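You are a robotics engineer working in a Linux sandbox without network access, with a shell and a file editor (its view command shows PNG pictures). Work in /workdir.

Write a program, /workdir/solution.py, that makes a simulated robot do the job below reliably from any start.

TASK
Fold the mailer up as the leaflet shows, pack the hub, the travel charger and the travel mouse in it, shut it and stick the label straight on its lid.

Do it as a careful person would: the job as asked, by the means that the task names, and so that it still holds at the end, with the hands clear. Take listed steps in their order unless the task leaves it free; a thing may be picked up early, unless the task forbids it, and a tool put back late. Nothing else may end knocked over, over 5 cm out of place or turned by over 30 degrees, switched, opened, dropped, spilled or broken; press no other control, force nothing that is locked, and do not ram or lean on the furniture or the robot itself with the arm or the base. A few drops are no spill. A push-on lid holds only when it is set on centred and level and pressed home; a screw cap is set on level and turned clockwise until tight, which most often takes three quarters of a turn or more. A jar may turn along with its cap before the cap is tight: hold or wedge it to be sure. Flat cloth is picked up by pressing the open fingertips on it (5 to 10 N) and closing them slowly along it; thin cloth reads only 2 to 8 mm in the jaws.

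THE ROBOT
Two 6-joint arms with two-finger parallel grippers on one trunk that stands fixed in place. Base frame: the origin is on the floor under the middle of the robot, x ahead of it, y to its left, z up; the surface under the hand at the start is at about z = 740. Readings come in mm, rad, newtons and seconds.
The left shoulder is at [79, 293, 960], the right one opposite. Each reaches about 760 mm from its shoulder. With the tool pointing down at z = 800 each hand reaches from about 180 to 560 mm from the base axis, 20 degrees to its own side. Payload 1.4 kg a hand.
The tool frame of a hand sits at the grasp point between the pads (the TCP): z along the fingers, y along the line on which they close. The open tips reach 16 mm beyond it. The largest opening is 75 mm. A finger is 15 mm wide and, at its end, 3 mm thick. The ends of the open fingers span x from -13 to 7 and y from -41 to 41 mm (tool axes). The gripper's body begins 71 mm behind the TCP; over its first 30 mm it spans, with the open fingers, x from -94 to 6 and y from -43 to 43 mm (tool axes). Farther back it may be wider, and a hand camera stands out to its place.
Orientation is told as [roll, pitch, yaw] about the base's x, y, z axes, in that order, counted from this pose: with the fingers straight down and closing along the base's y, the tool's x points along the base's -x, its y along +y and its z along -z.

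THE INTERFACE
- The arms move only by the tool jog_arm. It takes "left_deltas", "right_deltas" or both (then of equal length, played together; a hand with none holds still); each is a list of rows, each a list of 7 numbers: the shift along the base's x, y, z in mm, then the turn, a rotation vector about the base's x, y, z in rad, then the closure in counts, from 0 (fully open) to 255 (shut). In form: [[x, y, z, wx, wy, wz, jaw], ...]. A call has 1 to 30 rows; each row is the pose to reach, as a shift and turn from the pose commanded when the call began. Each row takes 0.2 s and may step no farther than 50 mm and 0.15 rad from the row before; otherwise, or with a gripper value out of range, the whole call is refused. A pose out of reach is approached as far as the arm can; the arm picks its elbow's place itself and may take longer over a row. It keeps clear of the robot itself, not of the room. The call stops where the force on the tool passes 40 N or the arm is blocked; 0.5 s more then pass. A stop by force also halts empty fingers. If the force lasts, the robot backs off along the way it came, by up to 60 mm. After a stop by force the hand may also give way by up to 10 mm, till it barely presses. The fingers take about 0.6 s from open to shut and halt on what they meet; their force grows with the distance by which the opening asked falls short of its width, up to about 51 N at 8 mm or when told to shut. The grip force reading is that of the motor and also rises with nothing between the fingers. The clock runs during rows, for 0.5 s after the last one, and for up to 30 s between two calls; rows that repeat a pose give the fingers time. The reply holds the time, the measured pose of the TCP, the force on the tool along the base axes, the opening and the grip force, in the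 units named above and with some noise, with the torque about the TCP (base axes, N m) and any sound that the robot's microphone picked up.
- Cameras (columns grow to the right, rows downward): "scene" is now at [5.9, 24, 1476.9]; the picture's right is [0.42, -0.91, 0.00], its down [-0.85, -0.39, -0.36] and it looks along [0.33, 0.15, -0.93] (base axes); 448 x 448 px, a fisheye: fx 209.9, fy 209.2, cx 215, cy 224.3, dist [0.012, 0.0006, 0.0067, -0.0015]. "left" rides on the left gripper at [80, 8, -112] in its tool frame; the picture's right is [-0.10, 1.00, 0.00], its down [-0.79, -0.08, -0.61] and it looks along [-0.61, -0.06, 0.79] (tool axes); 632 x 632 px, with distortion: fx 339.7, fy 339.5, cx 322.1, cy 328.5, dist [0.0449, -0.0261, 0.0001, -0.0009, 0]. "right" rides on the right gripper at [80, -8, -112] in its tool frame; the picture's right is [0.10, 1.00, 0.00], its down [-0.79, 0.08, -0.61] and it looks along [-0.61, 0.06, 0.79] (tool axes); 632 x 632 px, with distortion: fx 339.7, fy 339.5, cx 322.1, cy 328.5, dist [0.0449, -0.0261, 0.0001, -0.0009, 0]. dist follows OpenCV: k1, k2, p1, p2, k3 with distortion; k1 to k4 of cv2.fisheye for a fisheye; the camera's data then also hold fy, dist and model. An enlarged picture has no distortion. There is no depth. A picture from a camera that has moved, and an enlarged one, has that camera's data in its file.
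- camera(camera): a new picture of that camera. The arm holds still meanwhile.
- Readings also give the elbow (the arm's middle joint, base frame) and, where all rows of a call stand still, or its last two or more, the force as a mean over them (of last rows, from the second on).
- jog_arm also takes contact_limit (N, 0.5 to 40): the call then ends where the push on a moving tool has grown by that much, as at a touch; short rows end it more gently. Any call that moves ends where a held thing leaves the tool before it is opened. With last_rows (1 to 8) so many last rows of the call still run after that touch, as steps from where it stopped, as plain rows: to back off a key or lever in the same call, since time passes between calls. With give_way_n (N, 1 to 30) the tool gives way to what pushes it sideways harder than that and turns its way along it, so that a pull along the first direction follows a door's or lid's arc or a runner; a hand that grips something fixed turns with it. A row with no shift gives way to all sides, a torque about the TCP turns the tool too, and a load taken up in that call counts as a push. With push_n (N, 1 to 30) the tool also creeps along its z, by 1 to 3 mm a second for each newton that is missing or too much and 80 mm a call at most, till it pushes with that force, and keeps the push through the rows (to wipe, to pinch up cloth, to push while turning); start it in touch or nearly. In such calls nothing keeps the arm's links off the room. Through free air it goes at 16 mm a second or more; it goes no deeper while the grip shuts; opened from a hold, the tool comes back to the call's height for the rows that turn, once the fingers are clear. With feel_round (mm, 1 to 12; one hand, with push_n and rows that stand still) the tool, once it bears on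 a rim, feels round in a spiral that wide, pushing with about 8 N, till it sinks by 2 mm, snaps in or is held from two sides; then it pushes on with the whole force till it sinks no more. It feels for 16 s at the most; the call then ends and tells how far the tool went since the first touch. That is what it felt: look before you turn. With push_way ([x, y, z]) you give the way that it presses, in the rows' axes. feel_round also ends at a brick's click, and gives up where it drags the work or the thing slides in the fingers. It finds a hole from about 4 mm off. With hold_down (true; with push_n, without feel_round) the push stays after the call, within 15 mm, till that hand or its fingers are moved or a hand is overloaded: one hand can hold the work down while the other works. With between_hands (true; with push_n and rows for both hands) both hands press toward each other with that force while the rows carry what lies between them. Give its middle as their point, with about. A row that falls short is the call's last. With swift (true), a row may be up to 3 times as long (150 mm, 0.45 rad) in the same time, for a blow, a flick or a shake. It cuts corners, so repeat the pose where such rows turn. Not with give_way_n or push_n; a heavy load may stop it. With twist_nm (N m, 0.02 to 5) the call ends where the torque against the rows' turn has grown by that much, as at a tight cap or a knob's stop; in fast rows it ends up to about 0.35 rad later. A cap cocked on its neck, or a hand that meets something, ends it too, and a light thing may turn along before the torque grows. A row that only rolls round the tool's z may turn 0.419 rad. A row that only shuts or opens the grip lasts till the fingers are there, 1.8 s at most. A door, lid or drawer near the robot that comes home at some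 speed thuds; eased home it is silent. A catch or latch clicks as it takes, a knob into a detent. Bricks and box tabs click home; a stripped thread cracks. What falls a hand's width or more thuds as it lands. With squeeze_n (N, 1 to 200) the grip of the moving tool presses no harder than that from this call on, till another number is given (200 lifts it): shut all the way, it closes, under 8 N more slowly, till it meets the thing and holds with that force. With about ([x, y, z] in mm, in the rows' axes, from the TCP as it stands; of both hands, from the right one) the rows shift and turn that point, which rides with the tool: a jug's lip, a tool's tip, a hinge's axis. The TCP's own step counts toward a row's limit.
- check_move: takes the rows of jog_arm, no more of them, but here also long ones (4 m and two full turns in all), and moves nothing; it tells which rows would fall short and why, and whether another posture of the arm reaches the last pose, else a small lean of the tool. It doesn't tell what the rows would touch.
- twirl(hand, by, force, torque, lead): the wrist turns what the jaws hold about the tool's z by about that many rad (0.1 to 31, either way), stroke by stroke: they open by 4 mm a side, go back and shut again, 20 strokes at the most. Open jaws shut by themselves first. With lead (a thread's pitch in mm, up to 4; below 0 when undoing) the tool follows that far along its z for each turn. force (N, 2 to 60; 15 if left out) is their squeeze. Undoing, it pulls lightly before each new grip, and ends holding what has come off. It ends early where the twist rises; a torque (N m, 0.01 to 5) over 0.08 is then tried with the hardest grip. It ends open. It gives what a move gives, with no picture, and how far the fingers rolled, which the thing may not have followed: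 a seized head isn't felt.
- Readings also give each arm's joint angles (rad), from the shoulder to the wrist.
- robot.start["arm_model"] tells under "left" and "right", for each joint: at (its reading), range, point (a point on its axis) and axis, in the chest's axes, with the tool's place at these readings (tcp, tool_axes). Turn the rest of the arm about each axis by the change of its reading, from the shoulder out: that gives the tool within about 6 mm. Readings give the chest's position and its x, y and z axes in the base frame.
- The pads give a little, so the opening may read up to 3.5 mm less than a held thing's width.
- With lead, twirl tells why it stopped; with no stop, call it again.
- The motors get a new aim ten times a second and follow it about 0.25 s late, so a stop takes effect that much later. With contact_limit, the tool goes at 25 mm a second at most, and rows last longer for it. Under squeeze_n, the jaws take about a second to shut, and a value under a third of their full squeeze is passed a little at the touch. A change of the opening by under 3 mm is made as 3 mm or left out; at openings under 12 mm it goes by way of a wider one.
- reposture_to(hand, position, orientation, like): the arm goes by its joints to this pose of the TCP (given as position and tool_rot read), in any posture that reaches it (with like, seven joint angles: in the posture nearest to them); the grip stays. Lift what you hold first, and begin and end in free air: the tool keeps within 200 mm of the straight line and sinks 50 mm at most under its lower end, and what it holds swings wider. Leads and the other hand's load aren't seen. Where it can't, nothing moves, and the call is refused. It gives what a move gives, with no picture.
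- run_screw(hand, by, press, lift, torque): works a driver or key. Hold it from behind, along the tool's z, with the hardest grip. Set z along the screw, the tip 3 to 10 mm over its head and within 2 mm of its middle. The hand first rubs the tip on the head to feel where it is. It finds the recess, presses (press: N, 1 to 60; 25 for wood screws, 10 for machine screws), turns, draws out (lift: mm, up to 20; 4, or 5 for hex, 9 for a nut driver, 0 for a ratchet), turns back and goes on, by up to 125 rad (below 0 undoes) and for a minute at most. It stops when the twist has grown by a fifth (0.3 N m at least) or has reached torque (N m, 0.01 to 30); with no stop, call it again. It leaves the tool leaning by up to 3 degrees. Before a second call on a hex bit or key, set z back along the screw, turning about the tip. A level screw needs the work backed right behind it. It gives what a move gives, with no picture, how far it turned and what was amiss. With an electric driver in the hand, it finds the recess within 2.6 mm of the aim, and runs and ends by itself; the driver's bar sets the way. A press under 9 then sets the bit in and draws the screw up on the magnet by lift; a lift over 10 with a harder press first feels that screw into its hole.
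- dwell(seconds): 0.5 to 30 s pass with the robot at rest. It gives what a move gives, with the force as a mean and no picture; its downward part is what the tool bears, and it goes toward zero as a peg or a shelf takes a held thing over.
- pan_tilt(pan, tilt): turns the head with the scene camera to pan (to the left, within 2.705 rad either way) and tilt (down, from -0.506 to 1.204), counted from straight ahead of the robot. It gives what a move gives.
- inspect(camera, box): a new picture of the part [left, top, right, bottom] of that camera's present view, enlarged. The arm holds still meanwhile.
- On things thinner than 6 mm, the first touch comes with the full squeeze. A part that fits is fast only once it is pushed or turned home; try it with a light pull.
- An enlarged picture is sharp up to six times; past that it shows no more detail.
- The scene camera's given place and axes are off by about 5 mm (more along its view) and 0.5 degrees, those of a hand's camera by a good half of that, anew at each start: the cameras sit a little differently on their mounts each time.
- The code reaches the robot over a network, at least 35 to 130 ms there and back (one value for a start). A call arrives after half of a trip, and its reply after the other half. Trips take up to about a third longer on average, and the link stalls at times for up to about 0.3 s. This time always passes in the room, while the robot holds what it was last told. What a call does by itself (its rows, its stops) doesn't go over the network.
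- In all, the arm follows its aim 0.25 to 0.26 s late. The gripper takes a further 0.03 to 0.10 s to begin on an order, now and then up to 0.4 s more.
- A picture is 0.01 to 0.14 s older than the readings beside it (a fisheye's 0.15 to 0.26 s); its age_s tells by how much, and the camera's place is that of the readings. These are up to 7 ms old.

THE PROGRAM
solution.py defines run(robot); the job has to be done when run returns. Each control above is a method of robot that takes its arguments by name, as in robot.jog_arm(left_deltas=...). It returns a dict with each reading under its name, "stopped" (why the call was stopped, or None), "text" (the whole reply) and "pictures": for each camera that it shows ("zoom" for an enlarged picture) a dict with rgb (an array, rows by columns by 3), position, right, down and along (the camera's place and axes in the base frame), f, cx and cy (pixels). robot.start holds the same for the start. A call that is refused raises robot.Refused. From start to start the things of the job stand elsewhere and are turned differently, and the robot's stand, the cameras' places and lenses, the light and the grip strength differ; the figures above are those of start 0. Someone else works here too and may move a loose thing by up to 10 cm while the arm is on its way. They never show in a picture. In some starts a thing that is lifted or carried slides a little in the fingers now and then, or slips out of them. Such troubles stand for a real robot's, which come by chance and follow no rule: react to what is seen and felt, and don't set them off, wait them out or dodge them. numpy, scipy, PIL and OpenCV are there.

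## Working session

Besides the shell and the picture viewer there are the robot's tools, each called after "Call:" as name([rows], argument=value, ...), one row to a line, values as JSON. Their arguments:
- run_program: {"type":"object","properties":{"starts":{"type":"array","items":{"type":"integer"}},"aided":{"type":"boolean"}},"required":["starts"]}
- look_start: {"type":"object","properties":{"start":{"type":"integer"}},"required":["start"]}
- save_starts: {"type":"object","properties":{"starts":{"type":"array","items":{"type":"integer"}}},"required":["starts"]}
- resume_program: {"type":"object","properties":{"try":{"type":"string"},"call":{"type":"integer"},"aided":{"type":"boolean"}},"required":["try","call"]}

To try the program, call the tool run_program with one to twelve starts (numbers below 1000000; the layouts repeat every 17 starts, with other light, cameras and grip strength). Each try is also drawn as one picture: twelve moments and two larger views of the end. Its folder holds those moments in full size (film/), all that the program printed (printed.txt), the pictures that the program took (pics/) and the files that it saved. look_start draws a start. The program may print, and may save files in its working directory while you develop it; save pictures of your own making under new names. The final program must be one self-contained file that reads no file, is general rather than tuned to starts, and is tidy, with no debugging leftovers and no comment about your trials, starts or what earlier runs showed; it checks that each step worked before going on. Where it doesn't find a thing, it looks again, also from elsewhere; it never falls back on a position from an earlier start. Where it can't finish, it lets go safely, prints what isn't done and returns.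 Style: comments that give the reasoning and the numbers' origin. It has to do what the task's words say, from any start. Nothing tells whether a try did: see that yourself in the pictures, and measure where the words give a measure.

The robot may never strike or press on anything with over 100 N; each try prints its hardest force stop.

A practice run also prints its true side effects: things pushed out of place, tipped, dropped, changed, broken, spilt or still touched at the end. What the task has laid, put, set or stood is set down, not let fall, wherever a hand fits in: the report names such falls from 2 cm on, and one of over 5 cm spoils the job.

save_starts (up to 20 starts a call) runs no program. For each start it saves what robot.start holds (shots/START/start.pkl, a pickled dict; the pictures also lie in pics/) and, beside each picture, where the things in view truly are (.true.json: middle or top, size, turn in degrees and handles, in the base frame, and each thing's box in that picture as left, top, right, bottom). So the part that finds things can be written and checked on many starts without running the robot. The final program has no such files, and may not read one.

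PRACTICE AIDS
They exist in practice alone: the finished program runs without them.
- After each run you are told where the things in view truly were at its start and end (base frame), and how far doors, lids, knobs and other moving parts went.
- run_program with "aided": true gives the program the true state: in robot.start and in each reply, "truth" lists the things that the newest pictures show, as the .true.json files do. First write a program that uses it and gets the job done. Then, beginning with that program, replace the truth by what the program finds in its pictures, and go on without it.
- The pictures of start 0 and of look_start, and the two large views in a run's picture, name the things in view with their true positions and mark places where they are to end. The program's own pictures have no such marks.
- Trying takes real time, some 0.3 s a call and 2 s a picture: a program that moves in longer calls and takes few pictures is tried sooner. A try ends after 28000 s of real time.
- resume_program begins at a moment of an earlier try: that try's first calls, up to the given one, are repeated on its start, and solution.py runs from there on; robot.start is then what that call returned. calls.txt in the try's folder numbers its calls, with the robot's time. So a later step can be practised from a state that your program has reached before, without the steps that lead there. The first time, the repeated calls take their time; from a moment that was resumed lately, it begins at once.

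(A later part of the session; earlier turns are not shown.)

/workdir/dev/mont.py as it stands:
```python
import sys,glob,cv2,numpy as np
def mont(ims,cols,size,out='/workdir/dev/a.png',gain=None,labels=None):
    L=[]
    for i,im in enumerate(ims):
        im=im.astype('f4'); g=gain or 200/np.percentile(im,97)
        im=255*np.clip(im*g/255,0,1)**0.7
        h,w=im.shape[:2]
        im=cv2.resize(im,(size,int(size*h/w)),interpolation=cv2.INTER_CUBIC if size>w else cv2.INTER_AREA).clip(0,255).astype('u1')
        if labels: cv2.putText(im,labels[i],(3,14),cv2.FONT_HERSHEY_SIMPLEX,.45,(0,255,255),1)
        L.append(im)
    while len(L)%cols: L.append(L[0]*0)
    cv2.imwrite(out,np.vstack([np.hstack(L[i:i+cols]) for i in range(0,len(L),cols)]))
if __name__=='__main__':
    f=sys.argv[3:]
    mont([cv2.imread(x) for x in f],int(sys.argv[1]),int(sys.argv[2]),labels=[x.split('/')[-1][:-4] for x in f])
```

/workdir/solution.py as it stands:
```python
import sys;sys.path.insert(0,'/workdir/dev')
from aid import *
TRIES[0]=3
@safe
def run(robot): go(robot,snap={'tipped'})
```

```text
truly, at the start (base frame, mm): mailer middle [457.0, -67.0, 741.0], turned -159.0 degrees; hub middle [565.0, 141.0, 748.0], turned -79.0 degrees; mailer inside top [459.0, -71.0, 743.0], turned -159.0 degrees; travel charger middle [391.0, -544.0, 751.0], turned 140.0 degrees; travel mouse middle [327.0, 118.0, 752.0], turned -66.0 degrees; label middle [643.0, -379.0, 815.0], turned -118.0 degrees; mailer right front ear middle [310.0, -35.0, 741.0], turned to -0.0 degrees (shut 90.0, open 0.0); mailer front wall middle [426.0, 12.0, 741.0], turned to 0.0 degrees (shut 90.0, open 0.0); mailer right outer wall middle [334.0, -115.0, 741.0], turned to -0.0 degrees (shut 90.0, open 0.0);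 mailer right wall top middle [304.0, -127.0, 741.0], turned to 0.0 degrees (shut 90.0, open 0.0); mailer right inner wall middle [275.0, -138.0, 741.0], turned to 0.0 degrees (shut 90.0, open 0.0); orange clip caddy middle [340.0, 250.0, 759.0], turned -84.0 degrees; mailer right back ear middle [371.0, -190.0, 741.0], turned to 0.0 degrees (shut 90.0, open 0.0); mailer left front ear middle [543.0, 56.0, 741.0], turned to -0.0 degrees (shut 90.0, open 0.0); mailer back wall middle [488.0, -146.0, 741.0], turned to -0.0 degrees (shut 90.0, open 0.0); mailer left outer wall middle [580.0, -19.0, 741.0], turned to -0.0 degrees (shut 90.0, open 0.0)
truly, at the end (base frame, mm): mailer middle [362.0, -3.0, 741.0], turned -84.0 degrees; label middle [363.0, -26.0, 801.0], turned -84.0 degrees; orange clip caddy middle [340.0, 250.0, 759.0], turned -84.0 degrees; mailer right wall top middle [373.0, -102.0, 799.0], turned to 80.3 degrees (shut 90.0, open 0.0); mailer left wall top middle [351.0, 97.0, 799.0], turned to 80.2 degrees (shut 90.0, open 0.0); mailer right front ear middle [341.0, -106.0, 769.0], turned to 89.5 degrees (shut 90.0, open 0.0); mailer left front ear middle [319.0, 93.0, 769.0], turned to 89.5 degrees (shut 90.0, open 0.0); mailer right outer wall middle [373.0, -106.0, 770.0], turned to 89.6 degrees (shut 90.0, open 0.0); mailer left outer wall middle [350.0, 100.0, 770.0], turned to 89.6 degrees (shut 90.0, open 0.0); mailer right lid wing middle [371.0, -94.0, 778.0], turned to 90.0 degrees (shut 90.0, open 0.0); mailer right inner wall middle [372.0, -99.0, 772.0], turned to 98.9 degrees (shut 90.0, open 0.0); mailer left inner wall middle [351.0, 93.0, 772.0], turned to 99.0 degrees (shut 90.0, open 0.0); mailer left lid wing middle [351.0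, 88.0, 778.0], turned to 91.5 degrees (shut 90.0, open 0.0); mailer left back ear middle [382.0, 100.0, 768.0], turned to 89.5 degrees (shut 90.0, open 0.0)
truly, parts that move: mailer right front ear turns from 90 (shut) to 0 (open) degrees: -0 at the start, -28.5 to 145.7 on the way, 89.5 at the end; mailer front wall turns from 90 (shut) to 0 (open) degrees: 0 at the start, 0 to 148.6 on the way, 89.1 at the end; mailer right outer wall turns from 90 (shut) to 0 (open) degrees: -0 at the start, -0 to 90.5 on the way, 89.6 at the end; mailer right wall top turns from 90 (shut) to 0 (open) degrees: 0 at the start, -0.2 to 99 on the way, 80.3 at the end; mailer right inner wall turns from 90 (shut) to 0 (open) degrees: 0 at the start, 0 to 108.7 on the way, 98.9 at the end; mailer right back ear turns from 90 (shut) to 0 (open) degrees: 0 at the start, -1 to 143 on the way, 89.5 at the end; mailer left front ear turns from 90 (shut) to 0 (open) degrees: -0 at the start, -13 to 157.8 on the way, 89.5 at the end; mailer back wall turns from 90 (shut) to 0 (open) degrees: -0 at the start, -0.8 to 91.4 on the way, 91.3 at the end

start 127: the program ran to its end; ended at 1084 s after 713 calls; force stops 0; side effects: none; picture: runs/110_start127/film.png
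truly, at the start (base frame, mm): mailer middle [412.0, -159.0, 741.0], turned 19.0 degrees; hub middle [399.0, 338.0, 748.0], turned -67.0 degrees; mailer inside top [410.0, -156.0, 743.0], turned 19.0 degrees; travel charger middle [299.0, -445.0, 751.0], turned -27.0 degrees; travel mouse middle [463.0, 470.0, 752.0], turned 97.0 degrees; label middle [388.0, -397.0, 815.0], turned -81.0 degrees; mailer left outer wall middle [287.0, -203.0, 741.0], turned to -0.0 degrees (shut 90.0, open 0.0); mailer left wall top middle [257.0, -213.0, 741.0], turned to 0.0 degrees (shut 90.0, open 0.0); mailer left front ear middle [321.0, -279.0, 741.0], turned to -0.0 degrees (shut 90.0, open 0.0); mailer left back ear middle [266.0, -121.0, 741.0], turned to 0.0 degrees (shut 90.0, open 0.0); mailer front wall middle [439.0, -239.0, 741.0], turned to 0.0 degrees (shut 90.0, open 0.0); mailer back wall middle [384.0, -79.0, 741.0], turned to -0.0 degrees (shut 90.0, open 0.0); mailer left inner wall middle [227.0, -223.0, 741.0], turned to 0.0 degrees (shut 90.0, open 0.0); mailer tuck flap middle [330.0, 75.0, 741.0], turned to -0.0 degrees (shut 90.0, open 0.0); mailer left lid wing middle [249.0, -36.0, 741.0], turned to 0.0 degrees (shut 90.0, open 0.0); mailer lid middle [356.0, 0.0, 741.0], turned to -0.0 degrees (shut 90.0, open 0.0)
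truly, at the end (base frame, mm): mailer middle [373.0, -2.0, 741.0], turned -67.0 degrees; label middle [384.0, -23.0, 801.0], turned -68.0 degrees; orange clip caddy middle [290.0, 350.0, 759.0], turned -84.0 degrees; label feeder middle [413.0, -382.0, 777.0], turned -92.0 degrees; mailer left wall top middle [333.0, 90.0, 799.0], turned to 79.9 degrees (shut 90.0, open 0.0); mailer left outer wall middle [332.0, 93.0, 770.0], turned to 89.6 degrees (shut 90.0, open 0.0); mailer left back ear middle [362.0, 103.0, 768.0], turned to 89.5 degrees (shut 90.0, open 0.0); mailer right front ear middle [383.0, -106.0, 769.0], turned to 89.5 degrees (shut 90.0, open 0.0); mailer left inner wall middle [335.0, 87.0, 772.0], turned to 99.2 degrees (shut 90.0, open 0.0); mailer left lid wing middle [336.0, 81.0, 778.0], turned to 94.2 degrees (shut 90.0, open 0.0); mailer left front ear middle [304.0, 78.0, 769.0], turned to 89.5 degrees (shut 90.0, open 0.0); mailer right wall top middle [413.0, -94.0, 799.0], turned to 80.8 degrees (shut 90.0, open 0.0); mailer right outer wall middle [414.0, -97.0, 770.0], turned to 89.6 degrees (shut 90.0, open 0.0); mailer right lid wing middle [408.0, -86.0, 778.0], turned to 90.1 degrees (shut 90.0, open 0.0); mailer right inner wall middle [411.0, -90.0, 772.0], turned to 98.4 degrees (shut 90.0, open 0.0)
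truly, parts that move: mailer left outer wall turns from 90 (shut) to 0 (open) degrees: -0 at the start, -0 to 90.5 on the way, 89.6 at the end; mailer left wall top turns from 90 (shut) to 0 (open) degrees: 0 at the start, -0.2 to 99 on the way, 79.9 at the end; mailer left front ear turns from 90 (shut) to 0 (open) degrees: -0 at the start, -19.2 to 148 on the way, 89.5 at the end; mailer left back ear turns from 90 (shut) to 0 (open) degrees: 0 at the start, -5 to 144.7 on the way, 89.5 at the end; mailer front wall turns from 90 (shut) to 0 (open) degrees: 0 at the start, -0.1 to 152.2 on the way, 89.1 at the end; mailer back wall turns from 90 (shut) to 0 (open) degrees: -0 at the start, -0.5 to 91.4 on the way, 91.3 at the end; mailer left inner wall turns from 90 (shut) to 0 (open) degrees: 0 at the start, 0 to 101.2 on the way, 99.2 at the end; mailer tuck flap turns from 90 (shut) to 0 (open) degrees: -0 at the start, -0 to 113.8 on the way, 91.6 at the end

start 128: the program ran to its end; ended at 1055 s after 623 calls; force stops 0; side effects: none; picture: runs/110_start128/film.png
truly, at the start (base frame, mm): mailer middle [388.0, -196.0, 741.0], turned -109.0 degrees; mailer inside top [392.0, -197.0, 743.0], turned -109.0 degrees; travel charger middle [336.0, -501.0, 751.0], turned -22.0 degrees; travel mouse middle [318.0, 129.0, 752.0], turned 85.0 degrees; label middle [508.0, -458.0, 815.0], turned -121.0 degrees; mailer left front ear middle [350.0, -50.0, 741.0], turned to -0.0 degrees (shut 90.0, open 0.0); mailer right front ear middle [268.0, -286.0, 741.0], turned to -0.0 degrees (shut 90.0, open 0.0); mailer right outer wall middle [344.0, -320.0, 741.0], turned to -0.0 degrees (shut 90.0, open 0.0); mailer front wall middle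 [308.0, -168.0, 741.0], turned to 0.0 degrees (shut 90.0, open 0.0); mailer right wall top middle [334.0, -350.0, 741.0], turned to 0.0 degrees (shut 90.0, open 0.0); mailer right inner wall middle [324.0, -380.0, 741.0], turned to 0.0 degrees (shut 90.0, open 0.0); mailer left outer wall middle [431.0, -71.0, 741.0], turned to -0.0 degrees (shut 90.0, open 0.0); mailer left wall top middle [442.0, -41.0, 741.0], turned to 0.0 degrees (shut 90.0, open 0.0); mailer left inner wall middle [452.0, -11.0, 741.0], turned to 0.0 degrees (shut 90.0, open 0.0); mailer right back ear middle [426.0, -341.0, 741.0], turned to 0.0 degrees (shut 90.0, open 0.0); mailer back wall middle [468.0, -224.0, 741.0], turned to -0.0 degrees (shut 90.0, open 0.0)
truly, at the end (base frame, mm): mailer middle [362.0, -4.0, 741.0], turned -90.0 degrees; label middle [361.0, -28.0, 801.0], turned -90.0 degrees; orange clip caddy middle [290.0, 300.0, 759.0], turned -84.0 degrees; label feeder middle [528.0, -476.0, 777.0], turned -114.0 degrees; mailer right wall top middle [362.0, -105.0, 799.0], turned to 79.3 degrees (shut 90.0, open 0.0); mailer right front ear middle [330.0, -105.0, 769.0], turned to 89.5 degrees (shut 90.0, open 0.0); mailer left wall top middle [361.0, 96.0, 799.0], turned to 81.9 degrees (shut 90.0, open 0.0); mailer right outer wall middle [362.0, -108.0, 770.0], turned to 89.6 degrees (shut 90.0, open 0.0); mailer right lid wing middle [361.0, -97.0, 778.0], turned to 89.5 degrees (shut 90.0, open 0.0); mailer right inner wall middle [362.0, -101.0, 772.0], turned to 99.9 degrees (shut 90.0, open 0.0); mailer left front ear middle [329.0, 96.0, 769.0], turned to 89.5 degrees (shut 90.0, open 0.0); mailer left outer wall middle [361.0, 99.0, 770.0], turned to 89.6 degrees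 (shut 90.0, open 0.0); mailer left inner wall middle [361.0, 92.0, 771.0], turned to 97.4 degrees (shut 90.0, open 0.0); mailer left lid wing middle [360.0, 86.0, 778.0], turned to 93.1 degrees (shut 90.0, open 0.0); mailer left back ear middle [392.0, 96.0, 768.0], turned to 89.5 degrees (shut 90.0, open 0.0)
truly, parts that move: mailer left front ear turns from 90 (shut) to 0 (open) degrees: -0 at the start, -0.5 to 154.6 on the way, 89.5 at the end; mailer right front ear turns from 90 (shut) to 0 (open) degrees: -0 at the start, -10.5 to 146 on the way, 89.5 at the end; mailer right outer wall turns from 90 (shut) to 0 (open) degrees: -0 at the start, -0 to 90.5 on the way, 89.6 at the end; mailer front wall turns from 90 (shut) to 0 (open) degrees: 0 at the start, 0 to 141.3 on the way, 89.1 at the end; mailer right wall top turns from 90 (shut) to 0 (open) degrees: 0 at the start, -0.1 to 94.9 on the way, 79.3 at the end; mailer right inner wall turns from 90 (shut) to 0 (open) degrees: 0 at the start, 0 to 114.8 on the way, 99.9 at the end; mailer left outer wall turns from 90 (shut) to 0 (open) degrees: -0 at the start, -0 to 90.5 on the way, 89.6 at the end; mailer left wall top turns from 90 (shut) to 0 (open) degrees: 0 at the start, -0.2 to 98.9 on the way, 81.9 at the end
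Trying again, as the side wall's tabs didn't click.

start 130: the program ran to its end; ended at 749 s after 451 calls; force stops 0; side effects: kit box front is still touched; picture: runs/110_start130/film.png
truly, at the start (base frame, mm): mailer middle [438.0, -112.0, 741.0], turned -58.0 degrees; hub middle [386.0, 141.0, 748.0], turned 24.0 degrees; mailer inside top [442.0, -109.0, 743.0], turned -58.0 degrees; travel charger middle [312.0, -460.0, 751.0], turned -16.0 degrees; travel mouse middle [544.0, 191.0, 752.0], turned -13.0 degrees; label middle [460.0, -405.0, 815.0], turned -118.0 degrees; mailer left front ear middle [301.0, -51.0, 741.0], turned to -0.0 degrees (shut 90.0, open 0.0); mailer left inner wall middle [334.0, 54.0, 741.0], turned to 0.0 degrees (shut 90.0, open 0.0); mailer left wall top middle [351.0, 27.0, 741.0], turned to 0.0 degrees (shut 90.0, open 0.0); mailer left outer wall middle [368.0, 0.0, 741.0], turned to -0.0 degrees (shut 90.0, open 0.0); mailer left back ear middle [443.0, 39.0, 741.0], turned to 0.0 degrees (shut 90.0, open 0.0); mailer front wall middle [367.0, -157.0, 741.0], turned to 0.0 degrees (shut 90.0, open 0.0); mailer right front ear middle [434.0, -262.0, 741.0], turned to -0.0 degrees (shut 90.0, open 0.0); mailer right outer wall middle [509.0, -223.0, 741.0], turned to -0.0 degrees (shut 90.0, open 0.0); mailer back wall middle [510.0, -66.0, 741.0], turned to -0.0 degrees (shut 90.0, open 0.0); mailer left lid wing middle [522.0, 74.0, 741.0], turned to 0.0 degrees (shut 90.0, open 0.0)
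truly, at the end (base frame, mm): mailer middle [396.0, -60.0, 742.0], turned -102.0 degrees; hub middle [478.0, 325.0, 748.0], turned 3.0 degrees; mailer inside top [400.0, -61.0, 743.0], turned -102.0 degrees; travel charger middle [312.0, -460.0, 751.0], turned -16.0 degrees; travel mouse middle [579.0, 224.0, 752.0], turned -139.0 degrees; label middle [460.0, -405.0, 815.0], turned -118.0 degrees; mailer right wall top middle [374.0, -158.0, 800.0], turned to 79.9 degrees (shut 90.0, open 0.0); mailer right outer wall middle [374.0, -161.0, 771.0], turned to 89.6 degrees (shut 90.0, open 0.0); mailer front wall middle [340.0, -48.0, 770.0], turned to 89.1 degrees (shut 90.0, open 0.0); mailer left inner wall middle [434.0, 120.0, 775.0], turned to 20.1 degrees (shut 90.0, open 0.0); mailer left front ear middle [386.0, 46.0, 769.0], turned to 86.3 degrees (shut 90.0, open 0.0); mailer left wall top middle [430.0, 99.0, 752.0], turned to 21.0 degrees (shut 90.0, open 0.0); mailer left lid wing middle [471.0, 39.0, 855.0], turned to -1.2 degrees (shut 90.0, open 0.0); mailer left outer wall middle [424.0, 69.0, 746.0], turned to 8.4 degrees (shut 90.0, open 0.0); mailer left back ear middle [449.0, 33.0, 770.0], turned to 85.7 degrees (shut 90.0, open 0.0); mailer right lid wing middle [423.0, -182.0, 855.0], turned to -0.5 degrees (shut 90.0, open 0.0)
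truly, parts that move: mailer left front ear turns from 90 (shut) to 0 (open) degrees: -0 at the start, -18.3 to 146.5 on the way, 86.3 at the end; mailer left inner wall turns from 90 (shut) to 0 (open) degrees: 0 at the start, -0.2 to 51.8 on the way, 20.1 at the end; mailer left wall top turns from 90 (shut) to 0 (open) degrees: 0 at the start, -0.2 to 40.9 on the way, 21 at the end; mailer left outer wall turns from 90 (shut) to 0 (open) degrees: -0 at the start, -0.1 to 14.2 on the way, 8.4 at the end; mailer left back ear turns from 90 (shut) to 0 (open) degrees: 0 at the start, -5 to 144.6 on the way, 85.7 at the end; mailer front wall turns from 90 (shut) to 0 (open) degrees: 0 at the start, -0.8 to 151.6 on the way, 89.1 at the end; mailer right front ear turns from 90 (shut) to 0 (open) degrees: -0 at the start, -40 to 144.5 on the way, 89.5 at the end; mailer right outer wall turns from 90 (shut) to 0 (open) degrees: -0 at the start, -0.4 to 90.4 on the way, 89.6 at the end
Trying again, as the side wall's tabs didn't click.
Trying again, as the side wall's tabs didn't click.

start 132: the program ran to its end; ended at 972 s after 593 calls; force stops 0; side effects: none; picture: runs/110_start132/film.png
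truly, at the start (base frame, mm): mailer middle [428.0, 72.0, 741.0], turned -68.0 degrees; hub middle [637.0, 309.0, 748.0], turned -99.0 degrees; mailer inside top [431.0, 74.0, 743.0], turned -68.0 degrees; travel charger middle [435.0, -226.0, 751.0], turned -64.0 degrees; travel mouse middle [484.0, 335.0, 752.0], turned 107.0 degrees; label middle [588.0, -209.0, 815.0], turned -124.0 degrees; mailer right front ear middle [397.0, -75.0, 741.0], turned to -0.0 degrees (shut 90.0, open 0.0); mailer front wall middle [349.0, 40.0, 741.0], turned to 0.0 degrees (shut 90.0, open 0.0); orange clip caddy middle [340.0, 450.0, 759.0], turned -84.0 degrees; mailer right outer wall middle [477.0, -50.0, 741.0], turned to -0.0 degrees (shut 90.0, open 0.0); mailer right wall top middle [489.0, -79.0, 741.0], turned to 0.0 degrees (shut 90.0, open 0.0); mailer right inner wall middle [501.0, -108.0, 741.0], turned to 0.0 degrees (shut 90.0, open 0.0); mailer left front ear middle [303.0, 156.0, 741.0], turned to -0.0 degrees (shut 90.0, open 0.0); mailer right back ear middle [552.0, -12.0, 741.0], turned to 0.0 degrees (shut 90.0, open 0.0); mailer back wall middle [507.0, 104.0, 741.0], turned to -0.0 degrees (shut 90.0, open 0.0); mailer left outer wall middle [378.0, 195.0, 741.0], turned to -0.0 degrees (shut 90.0, open 0.0)
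truly, at the end (base frame, mm): mailer middle [360.0, -8.0, 741.0], turned -89.0 degrees; label middle [360.0, -29.0, 801.0], turned -90.0 degrees; orange clip caddy middle [340.0, 450.0, 759.0], turned -84.0 degrees; mailer right wall top middle [362.0, -108.0, 799.0], turned to 81.1 degrees (shut 90.0, open 0.0); mailer right front ear middle [330.0, -108.0, 769.0], turned to 89.5 degrees (shut 90.0, open 0.0); mailer left wall top middle [359.0, 93.0, 799.0], turned to 80.3 degrees (shut 90.0, open 0.0); mailer right outer wall middle [362.0, -111.0, 770.0], turned to 89.6 degrees (shut 90.0, open 0.0); mailer right lid wing middle [361.0, -100.0, 778.0], turned to 90.0 degrees (shut 90.0, open 0.0); mailer right inner wall middle [362.0, -104.0, 772.0], turned to 98.1 degrees (shut 90.0, open 0.0); mailer left front ear middle [327.0, 92.0, 769.0], turned to 89.5 degrees (shut 90.0, open 0.0); mailer left outer wall middle [359.0, 96.0, 770.0], turned to 89.6 degrees (shut 90.0, open 0.0); mailer left lid wing middle [358.0, 84.0, 778.0], turned to 89.9 degrees (shut 90.0, open 0.0); mailer left inner wall middle [359.0, 89.0, 772.0], turned to 98.8 degrees (shut 90.0, open 0.0); mailer left back ear middle [390.0, 93.0, 768.0], turned to 89.5 degrees (shut 90.0, open 0.0)
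truly, parts that move: mailer right front ear turns from 90 (shut) to 0 (open) degrees: -0 at the start, -12.5 to 159.7 on the way, 89.5 at the end; mailer front wall turns from 90 (shut) to 0 (open) degrees: 0 at the start, -1.5 to 148.4 on the way, 89.1 at the end; mailer right outer wall turns from 90 (shut) to 0 (open) degrees: -0 at the start, -0 to 90.4 on the way, 89.6 at the end; mailer right wall top turns from 90 (shut) to 0 (open) degrees: 0 at the start, -0.2 to 99.1 on the way, 81.1 at the end; mailer right inner wall turns from 90 (shut) to 0 (open) degrees: 0 at the start, 0 to 107.7 on the way, 98.1 at the end; mailer left front ear turns from 90 (shut) to 0 (open) degrees: -0 at the start, -28 to 145.7 on the way, 89.5 at the end; mailer right back ear turns from 90 (shut) to 0 (open) degrees: 0 at the start, -5.1 to 143.2 on the way, 89.5 at the end; mailer back wall turns from 90 (shut) to 0 (open) degrees: -0 at the start, -0.6 to 91.4 on the way, 91.3 at the end

start 134: the program ran to its end; ended at 1162 s after 731 calls; force stops 1, the hardest at 41 N; side effects: none; picture: runs/110_start134/film.png
truly, at the start (base frame, mm): mailer middle [440.0, -98.0, 741.0], turned 162.0 degrees; hub middle [528.0, 287.0, 748.0], turned 153.0 degrees; mailer inside top [439.0, -102.0, 743.0], turned 162.0 degrees; travel charger middle [486.0, -411.0, 751.0], turned 11.0 degrees; travel mouse middle [326.0, 215.0, 752.0], turned -22.0 degrees; label middle [600.0, -354.0, 815.0], turned -86.0 degrees; mailer right front ear middle [347.0, 20.0, 741.0], turned to -0.0 degrees (shut 90.0, open 0.0); mailer right wall top middle [284.0, -48.0, 741.0], turned to 0.0 degrees (shut 90.0, open 0.0); mailer right inner wall middle [255.0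, -38.0, 741.0], turned to 0.0 degrees (shut 90.0, open 0.0); mailer right outer wall middle [315.0, -58.0, 741.0], turned to -0.0 degrees (shut 90.0, open 0.0); mailer front wall middle [466.0, -18.0, 741.0], turned to 0.0 degrees (shut 90.0, open 0.0); mailer right back ear middle [296.0, -140.0, 741.0], turned to 0.0 degrees (shut 90.0, open 0.0); mailer tuck flap middle [364.0, -335.0, 741.0], turned to -0.0 degrees (shut 90.0, open 0.0); orange clip caddy middle [290.0, 350.0, 759.0], turned -84.0 degrees; mailer back wall middle [414.0, -180.0, 741.0], turned to -0.0 degrees (shut 90.0, open 0.0); mailer left front ear middle [585.0, -57.0, 741.0], turned to -0.0 degrees (shut 90.0, open 0.0)
truly, at the end (base frame, mm): mailer middle [364.0, -10.0, 741.0], turned -79.0 degrees; label middle [366.0, -34.0, 801.0], turned -79.0 degrees; orange clip caddy middle [290.0, 350.0, 759.0], turned -84.0 degrees; mailer right wall top middle [383.0, -109.0, 799.0], turned to 80.2 degrees (shut 90.0, open 0.0); mailer right front ear middle [351.0, -115.0, 769.0], turned to 89.5 degrees (shut 90.0, open 0.0); mailer left wall top middle [345.0, 88.0, 799.0], turned to 81.8 degrees (shut 90.0, open 0.0); mailer right outer wall middle [383.0, -112.0, 770.0], turned to 89.6 degrees (shut 90.0, open 0.0); mailer left outer wall middle [344.0, 91.0, 770.0], turned to 89.6 degrees (shut 90.0, open 0.0); mailer right lid wing middle [380.0, -101.0, 778.0], turned to 90.1 degrees (shut 90.0, open 0.0); mailer right inner wall middle [382.0, -105.0, 772.0], turned to 99.0 degrees (shut 90.0, open 0.0); mailer left front ear middle [313.0, 82.0, 769.0], turned to 89.5 degrees (shut 90.0, open 0.0); mailer left lid wing middle [345.0, 80.0, 778.0], turned to 89.4 degrees (shut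 90.0, open 0.0); mailer left inner wall middle [346.0, 84.0, 771.0], turned to 97.4 degrees (shut 90.0, open 0.0); mailer left back ear middle [375.0, 94.0, 768.0], turned to 89.5 degrees (shut 90.0, open 0.0)
truly, parts that move: mailer right front ear turns from 90 (shut) to 0 (open) degrees: -0 at the start, -30.2 to 144 on the way, 89.5 at the end; mailer right wall top turns from 90 (shut) to 0 (open) degrees: 0 at the start, -0.1 to 98.7 on the way, 80.2 at the end; mailer right inner wall turns from 90 (shut) to 0 (open) degrees: 0 at the start, 0 to 110.4 on the way, 99 at the end; mailer right outer wall turns from 90 (shut) to 0 (open) degrees: -0 at the start, -0.1 to 90.4 on the way, 89.6 at the end; mailer front wall turns from 90 (shut) to 0 (open) degrees: 0 at the start, -0.2 to 149 on the way, 89.1 at the end; mailer right back ear turns from 90 (shut) to 0 (open) degrees: 0 at the start, -1 to 140.8 on the way, 89.5 at the end; mailer tuck flap turns from 90 (shut) to 0 (open) degrees: -0 at the start, -0 to 114.3 on the way, 91.7 at the end; mailer back wall turns from 90 (shut) to 0 (open) degrees: -0 at the start, -0.6 to 91.4 on the way, 91.3 at the end

start 135: the program ran to its end; ended at 917 s after 524 calls; force stops 0; side effects: none; picture: runs/110_start135/film.png
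truly, at the start (base frame, mm): mailer middle [478.0, -76.0, 741.0], turned -122.0 degrees; hub middle [546.0, 299.0, 748.0], turned -76.0 degrees; mailer inside top [482.0, -78.0, 743.0], turned -122.0 degrees; travel charger middle [448.0, -389.0, 751.0], turned 128.0 degrees; travel mouse middle [392.0, 235.0, 752.0], turned 4.0 degrees; label middle [644.0, -365.0, 815.0], turned -122.0 degrees; mailer right inner wall middle [375.0, -242.0, 741.0], turned to 0.0 degrees (shut 90.0, open 0.0); mailer right wall top middle [392.0, -215.0, 741.0], turned to 0.0 degrees (shut 90.0, open 0.0); mailer right outer wall middle [408.0, -188.0, 741.0], turned to -0.0 degrees (shut 90.0, open 0.0); mailer right front ear middle [341.0, -138.0, 741.0], turned to -0.0 degrees (shut 90.0, open 0.0); orange clip caddy middle [390.0, 350.0, 759.0], turned -84.0 degrees; mailer right back ear middle [483.0, -226.0, 741.0], turned to 0.0 degrees (shut 90.0, open 0.0); mailer right lid wing middle [562.0, -261.0, 741.0], turned to 0.0 degrees (shut 90.0, open 0.0); mailer front wall middle [406.0, -31.0, 741.0], turned to 0.0 degrees (shut 90.0, open 0.0); mailer back wall middle [551.0, -121.0, 741.0], turned to -0.0 degrees (shut 90.0, open 0.0); mailer lid middle [621.0, -165.0, 741.0], turned to -0.0 degrees (shut 90.0, open 0.0)
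truly, at the end (base frame, mm): mailer middle [357.0, -6.0, 741.0], turned -85.0 degrees; travel charger middle [346.0, -52.0, 754.0], turned 100.0 degrees; label middle [356.0, -29.0, 801.0], turned -85.0 degrees; orange clip caddy middle [390.0, 350.0, 759.0], turned -84.0 degrees; mailer right wall top middle [366.0, -105.0, 799.0], turned to 81.8 degrees (shut 90.0, open 0.0); mailer right front ear middle [334.0, -108.0, 769.0], turned to 89.5 degrees (shut 90.0, open 0.0); mailer left wall top middle [348.0, 94.0, 799.0], turned to 81.4 degrees (shut 90.0, open 0.0); mailer right outer wall middle [366.0, -109.0, 770.0], turned to 89.6 degrees (shut 90.0, open 0.0); mailer right lid wing middle [364.0, -96.0, 778.0], turned to 92.6 degrees (shut 90.0, open 0.0); mailer right inner wall middle [366.0, -102.0, 771.0], turned to 97.4 degrees (shut 90.0, open 0.0); mailer left front ear middle [316.0, 91.0, 769.0], turned to 89.5 degrees (shut 90.0, open 0.0); mailer left outer wall middle [348.0, 97.0, 770.0], turned to 89.6 degrees (shut 90.0, open 0.0); mailer left lid wing middle [348.0, 86.0, 778.0], turned to 90.4 degrees (shut 90.0, open 0.0); mailer left inner wall middle [348.0, 90.0, 772.0], turned to 97.8 degrees (shut 90.0, open 0.0); mailer left back ear middle [379.0, 97.0, 768.0], turned to 89.5 degrees (shut 90.0, open 0.0)
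truly, parts that move: mailer right inner wall turns from 90 (shut) to 0 (open) degrees: 0 at the start, 0 to 102.7 on the way, 97.4 at the end; mailer right wall top turns from 90 (shut) to 0 (open) degrees: 0 at the start, -0.2 to 98.9 on the way, 81.8 at the end; mailer right outer wall turns from 90 (shut) to 0 (open) degrees: -0 at the start, -0.1 to 90.5 on the way, 89.6 at the end; mailer right front ear turns from 90 (shut) to 0 (open) degrees: -0 at the start, -36.4 to 146.1 on the way, 89.5 at the end; mailer right back ear turns from 90 (shut) to 0 (open) degrees: 0 at the start, -1 to 142.5 on the way, 89.5 at the end; mailer right lid wing turns from 90 (shut) to 0 (open) degrees: 0 at the start, -0.6 to 157.1 on the way, 92.6 at the end; mailer front wall turns from 90 (shut) to 0 (open) degrees: 0 at the start, -1.2 to 150.6 on the way, 89.1 at the end; mailer back wall turns from 90 (shut) to 0 (open) degrees: -0 at the start, -1.5 to 91.4 on the way, 91.3 at the end

start 141: the program ran to its end; ended at 1091 s after 689 calls; force stops 0; side effects: none; picture: runs/110_start141/film.png
truly, at the start (base frame, mm): mailer middle [480.0, 81.0, 741.0], turned 146.0 degrees; hub middle [422.0, 402.0, 748.0], turned 172.0 degrees; mailer inside top [477.0, 78.0, 743.0], turned 146.0 degrees; travel charger middle [316.0, -321.0, 751.0], turned -165.0 degrees; travel mouse middle [503.0, 289.0, 752.0], turned 77.0 degrees; label middle [515.0, -237.0, 815.0], turned -97.0 degrees; mailer right inner wall middle [317.0, 189.0, 741.0], turned to 0.0 degrees (shut 90.0, open 0.0); mailer right wall top middle [343.0, 172.0, 741.0], turned to 0.0 degrees (shut 90.0, open 0.0); mailer right outer wall middle [370.0, 154.0, 741.0], turned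 to -0.0 degrees (shut 90.0, open 0.0); mailer right front ear middle [422.0, 220.0, 741.0], turned to -0.0 degrees (shut 90.0, open 0.0); mailer right back ear middle [329.0, 80.0, 741.0], turned to 0.0 degrees (shut 90.0, open 0.0); mailer right lid wing middle [292.0, 2.0, 741.0], turned to 0.0 degrees (shut 90.0, open 0.0); orange clip caddy middle [290.0, 400.0, 759.0], turned -84.0 degrees; mailer tuck flap middle [342.0, -126.0, 741.0], turned to -0.0 degrees (shut 90.0, open 0.0); mailer lid middle [386.0, -59.0, 741.0], turned to -0.0 degrees (shut 90.0, open 0.0); mailer front wall middle [527.0, 152.0, 741.0], turned to 0.0 degrees (shut 90.0, open 0.0)
truly, at the end (base frame, mm): mailer middle [355.0, -7.0, 741.0], turned -88.0 degrees; label middle [355.0, -30.0, 801.0], turned -89.0 degrees; orange clip caddy middle [290.0, 400.0, 759.0], turned -84.0 degrees; mailer right wall top middle [358.0, -107.0, 799.0], turned to 80.4 degrees (shut 90.0, open 0.0); mailer left wall top middle [352.0, 93.0, 799.0], turned to 80.7 degrees (shut 90.0, open 0.0); mailer right front ear middle [325.0, -108.0, 769.0], turned to 89.5 degrees (shut 90.0, open 0.0); mailer right outer wall middle [358.0, -110.0, 770.0], turned to 89.6 degrees (shut 90.0, open 0.0); mailer left front ear middle [320.0, 92.0, 769.0], turned to 89.5 degrees (shut 90.0, open 0.0); mailer right lid wing middle [356.0, -99.0, 778.0], turned to 90.1 degrees (shut 90.0, open 0.0); mailer left outer wall middle [352.0, 97.0, 770.0], turned to 89.6 degrees (shut 90.0, open 0.0); mailer right inner wall middle [357.0, -103.0, 772.0], turned to 98.8 degrees (shut 90.0, open 0.0); label feeder middle [544.0, -248.0, 777.0], turned -90.0 degrees; mailer left inner wall middle [352.0, 89.0, 772.0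], turned to 98.5 degrees (shut 90.0, open 0.0); mailer left lid wing middle [351.0, 84.0, 778.0], turned to 93.9 degrees (shut 90.0, open 0.0); mailer left back ear middle [383.0, 94.0, 768.0], turned to 89.5 degrees (shut 90.0, open 0.0)
truly, parts that move: mailer right inner wall turns from 90 (shut) to 0 (open) degrees: 0 at the start, 0 to 112 on the way, 98.8 at the end; mailer right wall top turns from 90 (shut) to 0 (open) degrees: 0 at the start, -0.1 to 98.8 on the way, 80.4 at the end; mailer right outer wall turns from 90 (shut) to 0 (open) degrees: -0 at the start, -0 to 90.4 on the way, 89.6 at the end; mailer right front ear turns from 90 (shut) to 0 (open) degrees: -0 at the start, -35 to 145.1 on the way, 89.5 at the end; mailer right back ear turns from 90 (shut) to 0 (open) degrees: 0 at the start, -1 to 143.8 on the way, 89.5 at the end; mailer right lid wing turns from 90 (shut) to 0 (open) degrees: 0 at the start, -1 to 152.6 on the way, 90.1 at the end; mailer tuck flap turns from 90 (shut) to 0 (open) degrees: -0 at the start, -0.5 to 111.4 on the way, 91.7 at the end; mailer lid turns from 90 (shut) to 0 (open) degrees: -0 at the start, -23 to 88.4 on the way, 87.9 at the end

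start 148: the program ran to its end; ended at 1079 s after 744 calls; force stops 0; side effects: none; picture: runs/110_start148/film.png
truly, at the start (base frame, mm): mailer middle [415.0, -124.0, 741.0], turned -105.0 degrees; hub middle [381.0, 288.0, 748.0], turned -59.0 degrees; mailer inside top [419.0, -125.0, 743.0], turned -105.0 degrees; travel charger middle [250.0, -357.0, 751.0], turned 58.0 degrees; travel mouse middle [288.0, 62.0, 752.0], turned 178.0 degrees; label middle [432.0, -462.0, 815.0], turned -102.0 degrees; mailer left front ear middle [366.0, 18.0, 741.0], turned to -0.0 degrees (shut 90.0, open 0.0); mailer right inner wall middle [365.0, -313.0, 741.0], turned to 0.0 degrees (shut 90.0, open 0.0); mailer right wall top middle [373.0, -283.0, 741.0], turned to 0.0 degrees (shut 90.0, open 0.0); mailer right front ear middle [303.0, -224.0, 741.0], turned to -0.0 degrees (shut 90.0, open 0.0); mailer right outer wall middle [382.0, -252.0, 741.0], turned to -0.0 degrees (shut 90.0, open 0.0); mailer front wall middle [333.0, -103.0, 741.0], turned to 0.0 degrees (shut 90.0, open 0.0); mailer left outer wall middle [449.0, 3.0, 741.0], turned to -0.0 degrees (shut 90.0, open 0.0); mailer right back ear middle [464.0, -267.0, 741.0], turned to 0.0 degrees (shut 90.0, open 0.0); mailer left wall top middle [457.0, 34.0, 741.0], turned to 0.0 degrees (shut 90.0, open 0.0); mailer left inner wall middle [465.0, 64.0, 741.0], turned to 0.0 degrees (shut 90.0, open 0.0)
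truly, at the end (base frame, mm): mailer middle [360.0, -8.0, 741.0], turned -84.0 degrees; label middle [364.0, -29.0, 801.0], turned -85.0 degrees; orange clip caddy middle [240.0, 300.0, 759.0], turned -84.0 degrees; label feeder middle [458.0, -470.0, 777.0], turned -97.0 degrees; mailer right wall top middle [370.0, -108.0, 799.0], turned to 80.6 degrees (shut 90.0, open 0.0); mailer right front ear middle [338.0, -111.0, 769.0], turned to 89.5 degrees (shut 90.0, open 0.0); mailer left wall top middle [351.0, 92.0, 799.0], turned to 80.9 degrees (shut 90.0, open 0.0); mailer right outer wall middle [371.0, -111.0, 770.0], turned to 89.6 degrees (shut 90.0, open 0.0); mailer right lid wing middle [368.0, -100.0, 778.0], turned to 90.0 degrees (shut 90.0, open 0.0); mailer right inner wall middle [370.0, -104.0, 772.0], turned to 98.6 degrees (shut 90.0, open 0.0); mailer left front ear middle [319.0, 88.0, 769.0], turned to 89.5 degrees (shut 90.0, open 0.0); mailer left outer wall middle [350.0, 95.0, 770.0], turned to 89.6 degrees (shut 90.0, open 0.0); mailer left inner wall middle [351.0, 88.0, 772.0], turned to 98.3 degrees (shut 90.0, open 0.0); mailer left lid wing middle [350.0, 82.0, 778.0], turned to 92.4 degrees (shut 90.0, open 0.0); mailer left back ear middle [381.0, 95.0, 768.0], turned to 89.5 degrees (shut 90.0, open 0.0)
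truly, parts that move: mailer left front ear turns from 90 (shut) to 0 (open) degrees: -0 at the start, -15.2 to 160.7 on the way, 89.5 at the end; mailer right inner wall turns from 90 (shut) to 0 (open) degrees: 0 at the start, 0 to 108.6 on the way, 98.6 at the end; mailer right wall top turns from 90 (shut) to 0 (open) degrees: 0 at the start, -0.3 to 98.4 on the way, 80.6 at the end; mailer right front ear turns from 90 (shut) to 0 (open) degrees: -0 at the start, -33.4 to 145.1 on the way, 89.5 at the end; mailer right outer wall turns from 90 (shut) to 0 (open) degrees: -0 at the start, -0 to 90.4 on the way, 89.6 at the end; mailer front wall turns from 90 (shut) to 0 (open) degrees: 0 at the start, -7.6 to 149.8 on the way, 89.1 at the end; mailer left outer wall turns from 90 (shut) to 0 (open) degrees: -0 at the start, -0 to 90.5 on the way, 89.6 at the end; mailer right back ear turns from 90 (shut) to 0 (open) degrees: 0 at the start, -1 to 143.4 on the way, 89.5 at the end
```

```bash
cd /workdir; python dev/build.py old/solution_run110.py; grep "note -\?1 -\?1" runs/110_start130/log.txt; sed -n '/^--- 5/,$p' runs/110_start130/log.txt | grep -v CHECK | sed -E 's/ (R[FB]e|R[iot])=[-0-9]+//g' | tr -s ' ' | cut -c1-170 | grep -v "squeezed\|down:" | head -24; ls runs/110_start130/snaps | grep png | tail -22 | tr '\n' ' '
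```

```text
old/solution_run110.py 2408 lines; 0 long; unused: ['run']
[85] note -1 -1 (162.00,[280.5 -10.    0. ]) (60.00,[355. -20.   0.]) (55.00,[355. -20.   0.]) (116.00,[375. -60. -10.]) (50.00,[355. -10.   0.])
--- 5 the second side wall [336] t=513.8
[342] survey [355. -21. 0.4] err[ 1.1 -1.8 0.3] 0.99 lid:8 | box 363,-14,741 h0 B~88 F=89 LFe=-18
[345] survey [374. -54. -9.6] err[ 1. -1.9 -0.7] 0.99 lid:8 | box 382,-47,743 h-9 TILT 1 B=88 F=90 lid=7
[348] survey [376. -61.5 -10.6] err[ 0. -1.4 -0.7] 0.99 lid:8 | box 385,-55,742 h-10 B=88 F=90 lid=7
[348] front gripped: box 385,-55,742 h-10 B=88 F=90 lid=7 | r off [-0.6 3.2 -1.2] F [-1 2 12] g2.5
[351] ear over: box 384,-56,742 h-10 B~88 F=90 LFe=136 | l off [-0.5 6.5 -5. ] F [4 6 1] g0.0
[355] ear over: box 385,-56,742 h-10 B=89 F=90 LBe=142 LFe=79 Lw=-2 | l off [-0.2 0.1 0.6] F [-2 2 1] g0.0
[360] lifted: box 382,-58,752 h-11 TILT 3 B~88 F=90
[363] raised: box 383,-57,741 h-10 B~89 F=90 LBe=83 LFe=79 Lo=6 Lw=-1
[364] roll: box 383,-57,741 h-10 B~89 F=90 LBe=83 LFe=79 Lo=6 Lt=27 | l off [-1.2 -0.8 -0.3] F [-2 3 2] g38.8
[378] pressed: box 387,-65,741 h-8 B~89 F=91 LBe=83 LFe=77 Lo=6 Lt=27 Lw=-1 lid=5 | l off [-0.9 1.2 -0.4] F [ 2 -2 -2] g45.4
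[381] trouble the side wall's tabs didn't click: box 387,-65,741 h-8 B~89 F=91 LBe=83 LFe=77 Lo=6 Lt=27 Lw=-1 lid=5 | l off [-0.9 1.2 -0.4] F [ 2 -2 -2] g45.4 | r off [ 0
[387] survey [379. -70.5 -8.6] err[ 1. -0.4 -0.7] 0.99 lid:8 Louter:5 Lrim:-28 | box 387,-65,741 h-8 B~89 F~91 lid=5
[393] survey [378.5 -71. -9.2] err[ 0.5 -0.9 -0.3] 0.99 lid:9 | box 387,-65,742 h-9 B=89 F=91 LFe=77 lid=5
[397] survey [375. -59. -9.6] err[ 1. -0.9 -0.7] 0.99 lid:9 | box 383,-53,742 h-9 B=89 F=91 lid=5
[397] front gripped: box 383,-53,742 h-9 B=89 F=91 lid=5 | r off [-2.3 -0.3 -0.7] F [-2 -2 11] g2.5
[400] ear over: box 383,-53,742 h-9 B~89 F=90 LBe=83 LFe=146 Lo=5 Lt=25 | l off [ 1.7 2. -0.8] F [1 3 1] g0.0
[404] ear over: box 383,-53,742 h-9 B=89 F=90 LBe=144 LFe=86 Lo=5 Lw=-4 | l off [2.3 0.6 2. ] F [-3 2 1] g0.0
[409] lifted: box 381,-54,754 h-10 TILT 3 B~88 F=90 Lo=5 Lt=23
[412] raised: box 382,-54,742 h-10 B~89 F=90 LBe=86 LFe=86 Lw=-1
[413] roll: box 382,-54,742 h-10 B~89 F=90 LBe=86 LFe=86 Lo=14 Lt=27 | l off [-0.4 -1.2 1.8] F [-1 1 0] g37.6
[427] pressed: box 389,-63,741 h-6 B~89 F=91 LBe=86 LFe=82 Lo=12 Lt=27 Lw=-1 lid=5 | l off [-0.3 -0.7 1. ] F [ 2 -3 -2] g44.8
[430] trouble the side wall's tabs didn't click: box 389,-63,741 h-6 B~89 F=91 LBe=86 LFe=82 Lo=12 Lt=27 Lw=-1 lid=5 | l off [-0.3 -0.7 1. ] F [ 2 -3 -2] g44.8 | r off [-
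[436] survey [381. -68.5 -6.2] err[ 1. -0.4 -0.3] 0.99 lid:9 Louter:11 Lrim:-26 | box 389,-63,741 h-6 B~89 F~91 lid=5
0293_survey.png 0299_survey.png 0302_survey.png 0335_survey.png 0342_survey.png 0345_survey.png 0348_survey.png 0379_trouble.png 0380_trouble_l.png 0381_trouble_r.png 0387_survey.png 0393_survey.png 0397_survey.png 0428_trouble.png 0429_trouble_l.png 0430_trouble_r.png 0436_survey.png 0441_survey.png 0444_survey.png 0449_exc.png 0450_exc_l.png 0451_exc_r.png 
```

```bash
cd /workdir; tail -8 runs/110_start130/log.txt | cut -c1-260; d=runs/110_start130; python dev/mont.py 3 500 $d/snaps/0348_survey.png $d/snaps/0379_trouble.png $d/snaps/0387_survey.png $d/snaps/0436_survey.png $d/snaps/0449_exc.png $d/snaps/0450_exc_l.png; grep -h -A1 "lifted" runs/110_*/log.txt | grep -v "^--" | sed -E 's/ ([LR][FB]e|[LR]w|B|F|lid)[=~][-0-9]+//g' | paste - - | cut -c1-170
```

```text
[441] survey [381.  -68.   -6.6] err[1.  0.1 0.3] 0.99 lid:9 | box 389,-63,742 h-7 B=89 F=91 LFe=82 RBe=90 RFe=90 Ri=99 Ro=90 Rt=80 lid=5
[444] survey [379.  -58.5 -10. ] err[ 1.   0.6 -1.1] 0.99 lid:10 | box 387,-54,743 h-9 TILT 1 B=89 F=91 LFe=82 RBe=90 RFe=90 Ri=99 Ro=90 Rt=80 lid=5
[444] front gripped: box 387,-54,743 h-9 TILT 1 B=89 F=91 LFe=82 RBe=90 RFe=90 Ri=99 Ro=90 Rt=80 lid=5 | r off [ 0.6  1.4 -0.7] F [ 0 -3 10] g2.5
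[447] ear over: box 400,-66,742 h-16 B~89 F=89 LBe=86 LFe=133 Li=52 Lt=25 RFe=90 Ri=99 Ro=90 Rt=80 | l off [ 7.  17.5 -0.2] F [-6 19 26] g0.0
EXC Stuck("a front ear doesn't fold in") [('sol', 5), ('har', 148), ('e_m', 130), ('i_j', 97), ('f_f', 389), ('f_f', 277), ('e_m', 209)]
[451] exc: box 396,-60,742 h-12 B~89 F=89 LFe=86 Li=20 Lt=21 Lw=-1 RBe=90 RFe=90 Ri=99 Ro=90 Rt=80
[451] exc: box 396,-60,742 h-12 B~89 F=89 LFe=86 Li=20 Lt=21 Lw=-1 RBe=90 RFe=90 Ri=99 Ro=90 Rt=80 | l off [ 2.1  0.4 -0.2] F [-1  0 -2] g0.0 | r off [ 6.1  0.1 -0.9] F [ 0 -5 14] g2.5
[array([-26.2, 157.8,  93.3]), array([-53.6, -63. ,  42.1])]
[409] lifted: box 376,118,763 h0 TILT 4	[412] raised: box 374,119,742 h0 TILT 1 Ri=6 Ro=81 Rt=7
[446] lifted: box 360,-5,756 h0 TILT 4 Ri=99 Ro=90 Rt=80	[449] raised: box 364,-8,741 h0 Li=6 Lo=81 Lt=7 Ri=99 Ro=90 Rt=80
[428] lifted: box 340,-9,762 h-1 TILT 4	[431] raised: box 343,-5,742 h-1 Ri=6 Ro=80 Rt=7
[466] lifted: box 362,-22,755 h-6 TILT 4 Ri=99 Ro=90 Rt=80	[469] raised: box 364,-23,742 h-6 Li=6 Lo=82 Lt=7 Ri=99 Ro=90 Rt=80
[260] lifted: box 336,114,764 h9 TILT 5	[263] raised: box 334,117,742 h9 Ri=6 Ro=80 Rt=7
[296] lifted: box 349,-11,756 h-1 TILT 4 Ri=99 Ro=90 Rt=80	[299] raised: box 354,-13,742 h-1 Li=6 Lo=81 Lt=7 Ri=99 Ro=90 Rt=80
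[283] lifted: box 366,-39,762 h-5 TILT 4	[286] raised: box 365,-35,742 h-5 Ri=6 Ro=80 Rt=7
[318] lifted: box 392,-33,755 h-24 TILT 4 Ri=99 Ro=90 Rt=80	[321] raised: box 394,-34,742 h-25 Li=6 Lo=84 Lt=7 Ri=99 Ro=90 Rt=80
[393] lifted: box 391,11,765 h0 TILT 4	[396] raised: box 390,10,742 h0 Li=6 Lo=83 Lt=7
[427] lifted: box 357,47,757 h10 TILT 4 Li=99 Lo=90 Lt=80	[430] raised: box 360,49,742 h10 Li=99 Lo=90 Lt=80 Ri=6 Ro=82 Rt=7
[301] lifted: box 353,-11,762 h0 TILT 4	[304] raised: box 352,-7,742 h0 Ri=6 Ro=80 Rt=7
[379] lifted: box 361,-44,755 h-5 TILT 4 Ri=100 Ro=90 Rt=79	[382] raised: box 364,-45,742 h-5 Li=6 Lo=81 Lt=7 Ri=100 Ro=90 Rt=79
[318] lifted: box 364,-18,763 h0 TILT 4	[321] raised: box 362,-14,742 h0 Ri=6 Ro=80 Rt=7
[360] lifted: box 382,-58,752 h-11 TILT 3 Ri=99 Ro=90 Rt=80	[363] raised: box 383,-57,741 h-10 Lo=6 Ri=99 Ro=90 Rt=80
[409] lifted: box 381,-54,754 h-10 TILT 3 Lo=5 Lt=23 Ri=99 Ro=90 Rt=80	[412] raised: box 382,-54,742 h-10 Ri=99 Ro=90 Rt=80
[309] lifted: box 368,27,763 h0 TILT 4	[312] raised: box 366,24,742 h0 Li=6 Lo=82 Lt=6
[349] lifted: box 355,-8,756 h0 TILT 4 Li=99 Lo=90 Lt=80	[352] raised: box 357,-6,742 h1 Li=99 Lo=90 Lt=80 Ri=6 Ro=83 Rt=7
[445] lifted: box 361,-18,761 h0 TILT 4	[448] raised: box 359,-15,742 h0 Ri=6 Ro=82 Rt=7
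[484] lifted: box 356,-11,759 h-5 TILT 4 Ri=99 Ro=90 Rt=80	[487] raised: box 358,-14,741 h-5 Li=6 Lo=84 Lt=7 Ri=99 Ro=90 Rt=80
[243] lifted: box 354,-11,762 h-1 TILT 4	[246] raised: box 354,-6,742 h-1 Ri=6 Ro=80 Rt=7
[281] lifted: box 352,-4,756 h4 TILT 4 Ri=98 Ro=90 Rt=81	[284] raised: box 355,-6,742 h4 Li=6 Lo=80 Lt=7 Ri=98 Ro=90 Rt=81
[408] lifted: box 355,111,763 h5 TILT 5	[411] raised: box 353,112,742 h5 Ri=6 Ro=82 Rt=7
[446] lifted: box 349,-4,757 h0 TILT 4 Ri=99 Ro=90 Rt=80	[449] raised: box 353,-7,741 h0 Li=6 Lo=80 Lt=7 Ri=99 Ro=90 Rt=80
[455] lifted: box 363,-15,762 h0 TILT 4	[458] raised: box 362,-8,742 h0 Ri=6 Ro=80 Rt=7
[493] lifted: box 369,-16,754 h-5 TILT 4 Ri=99 Ro=90 Rt=80	[496] raised: box 372,-17,742 h-5 Li=5 Lo=84 Lt=6 Ri=99 Ro=90 Rt=80
```

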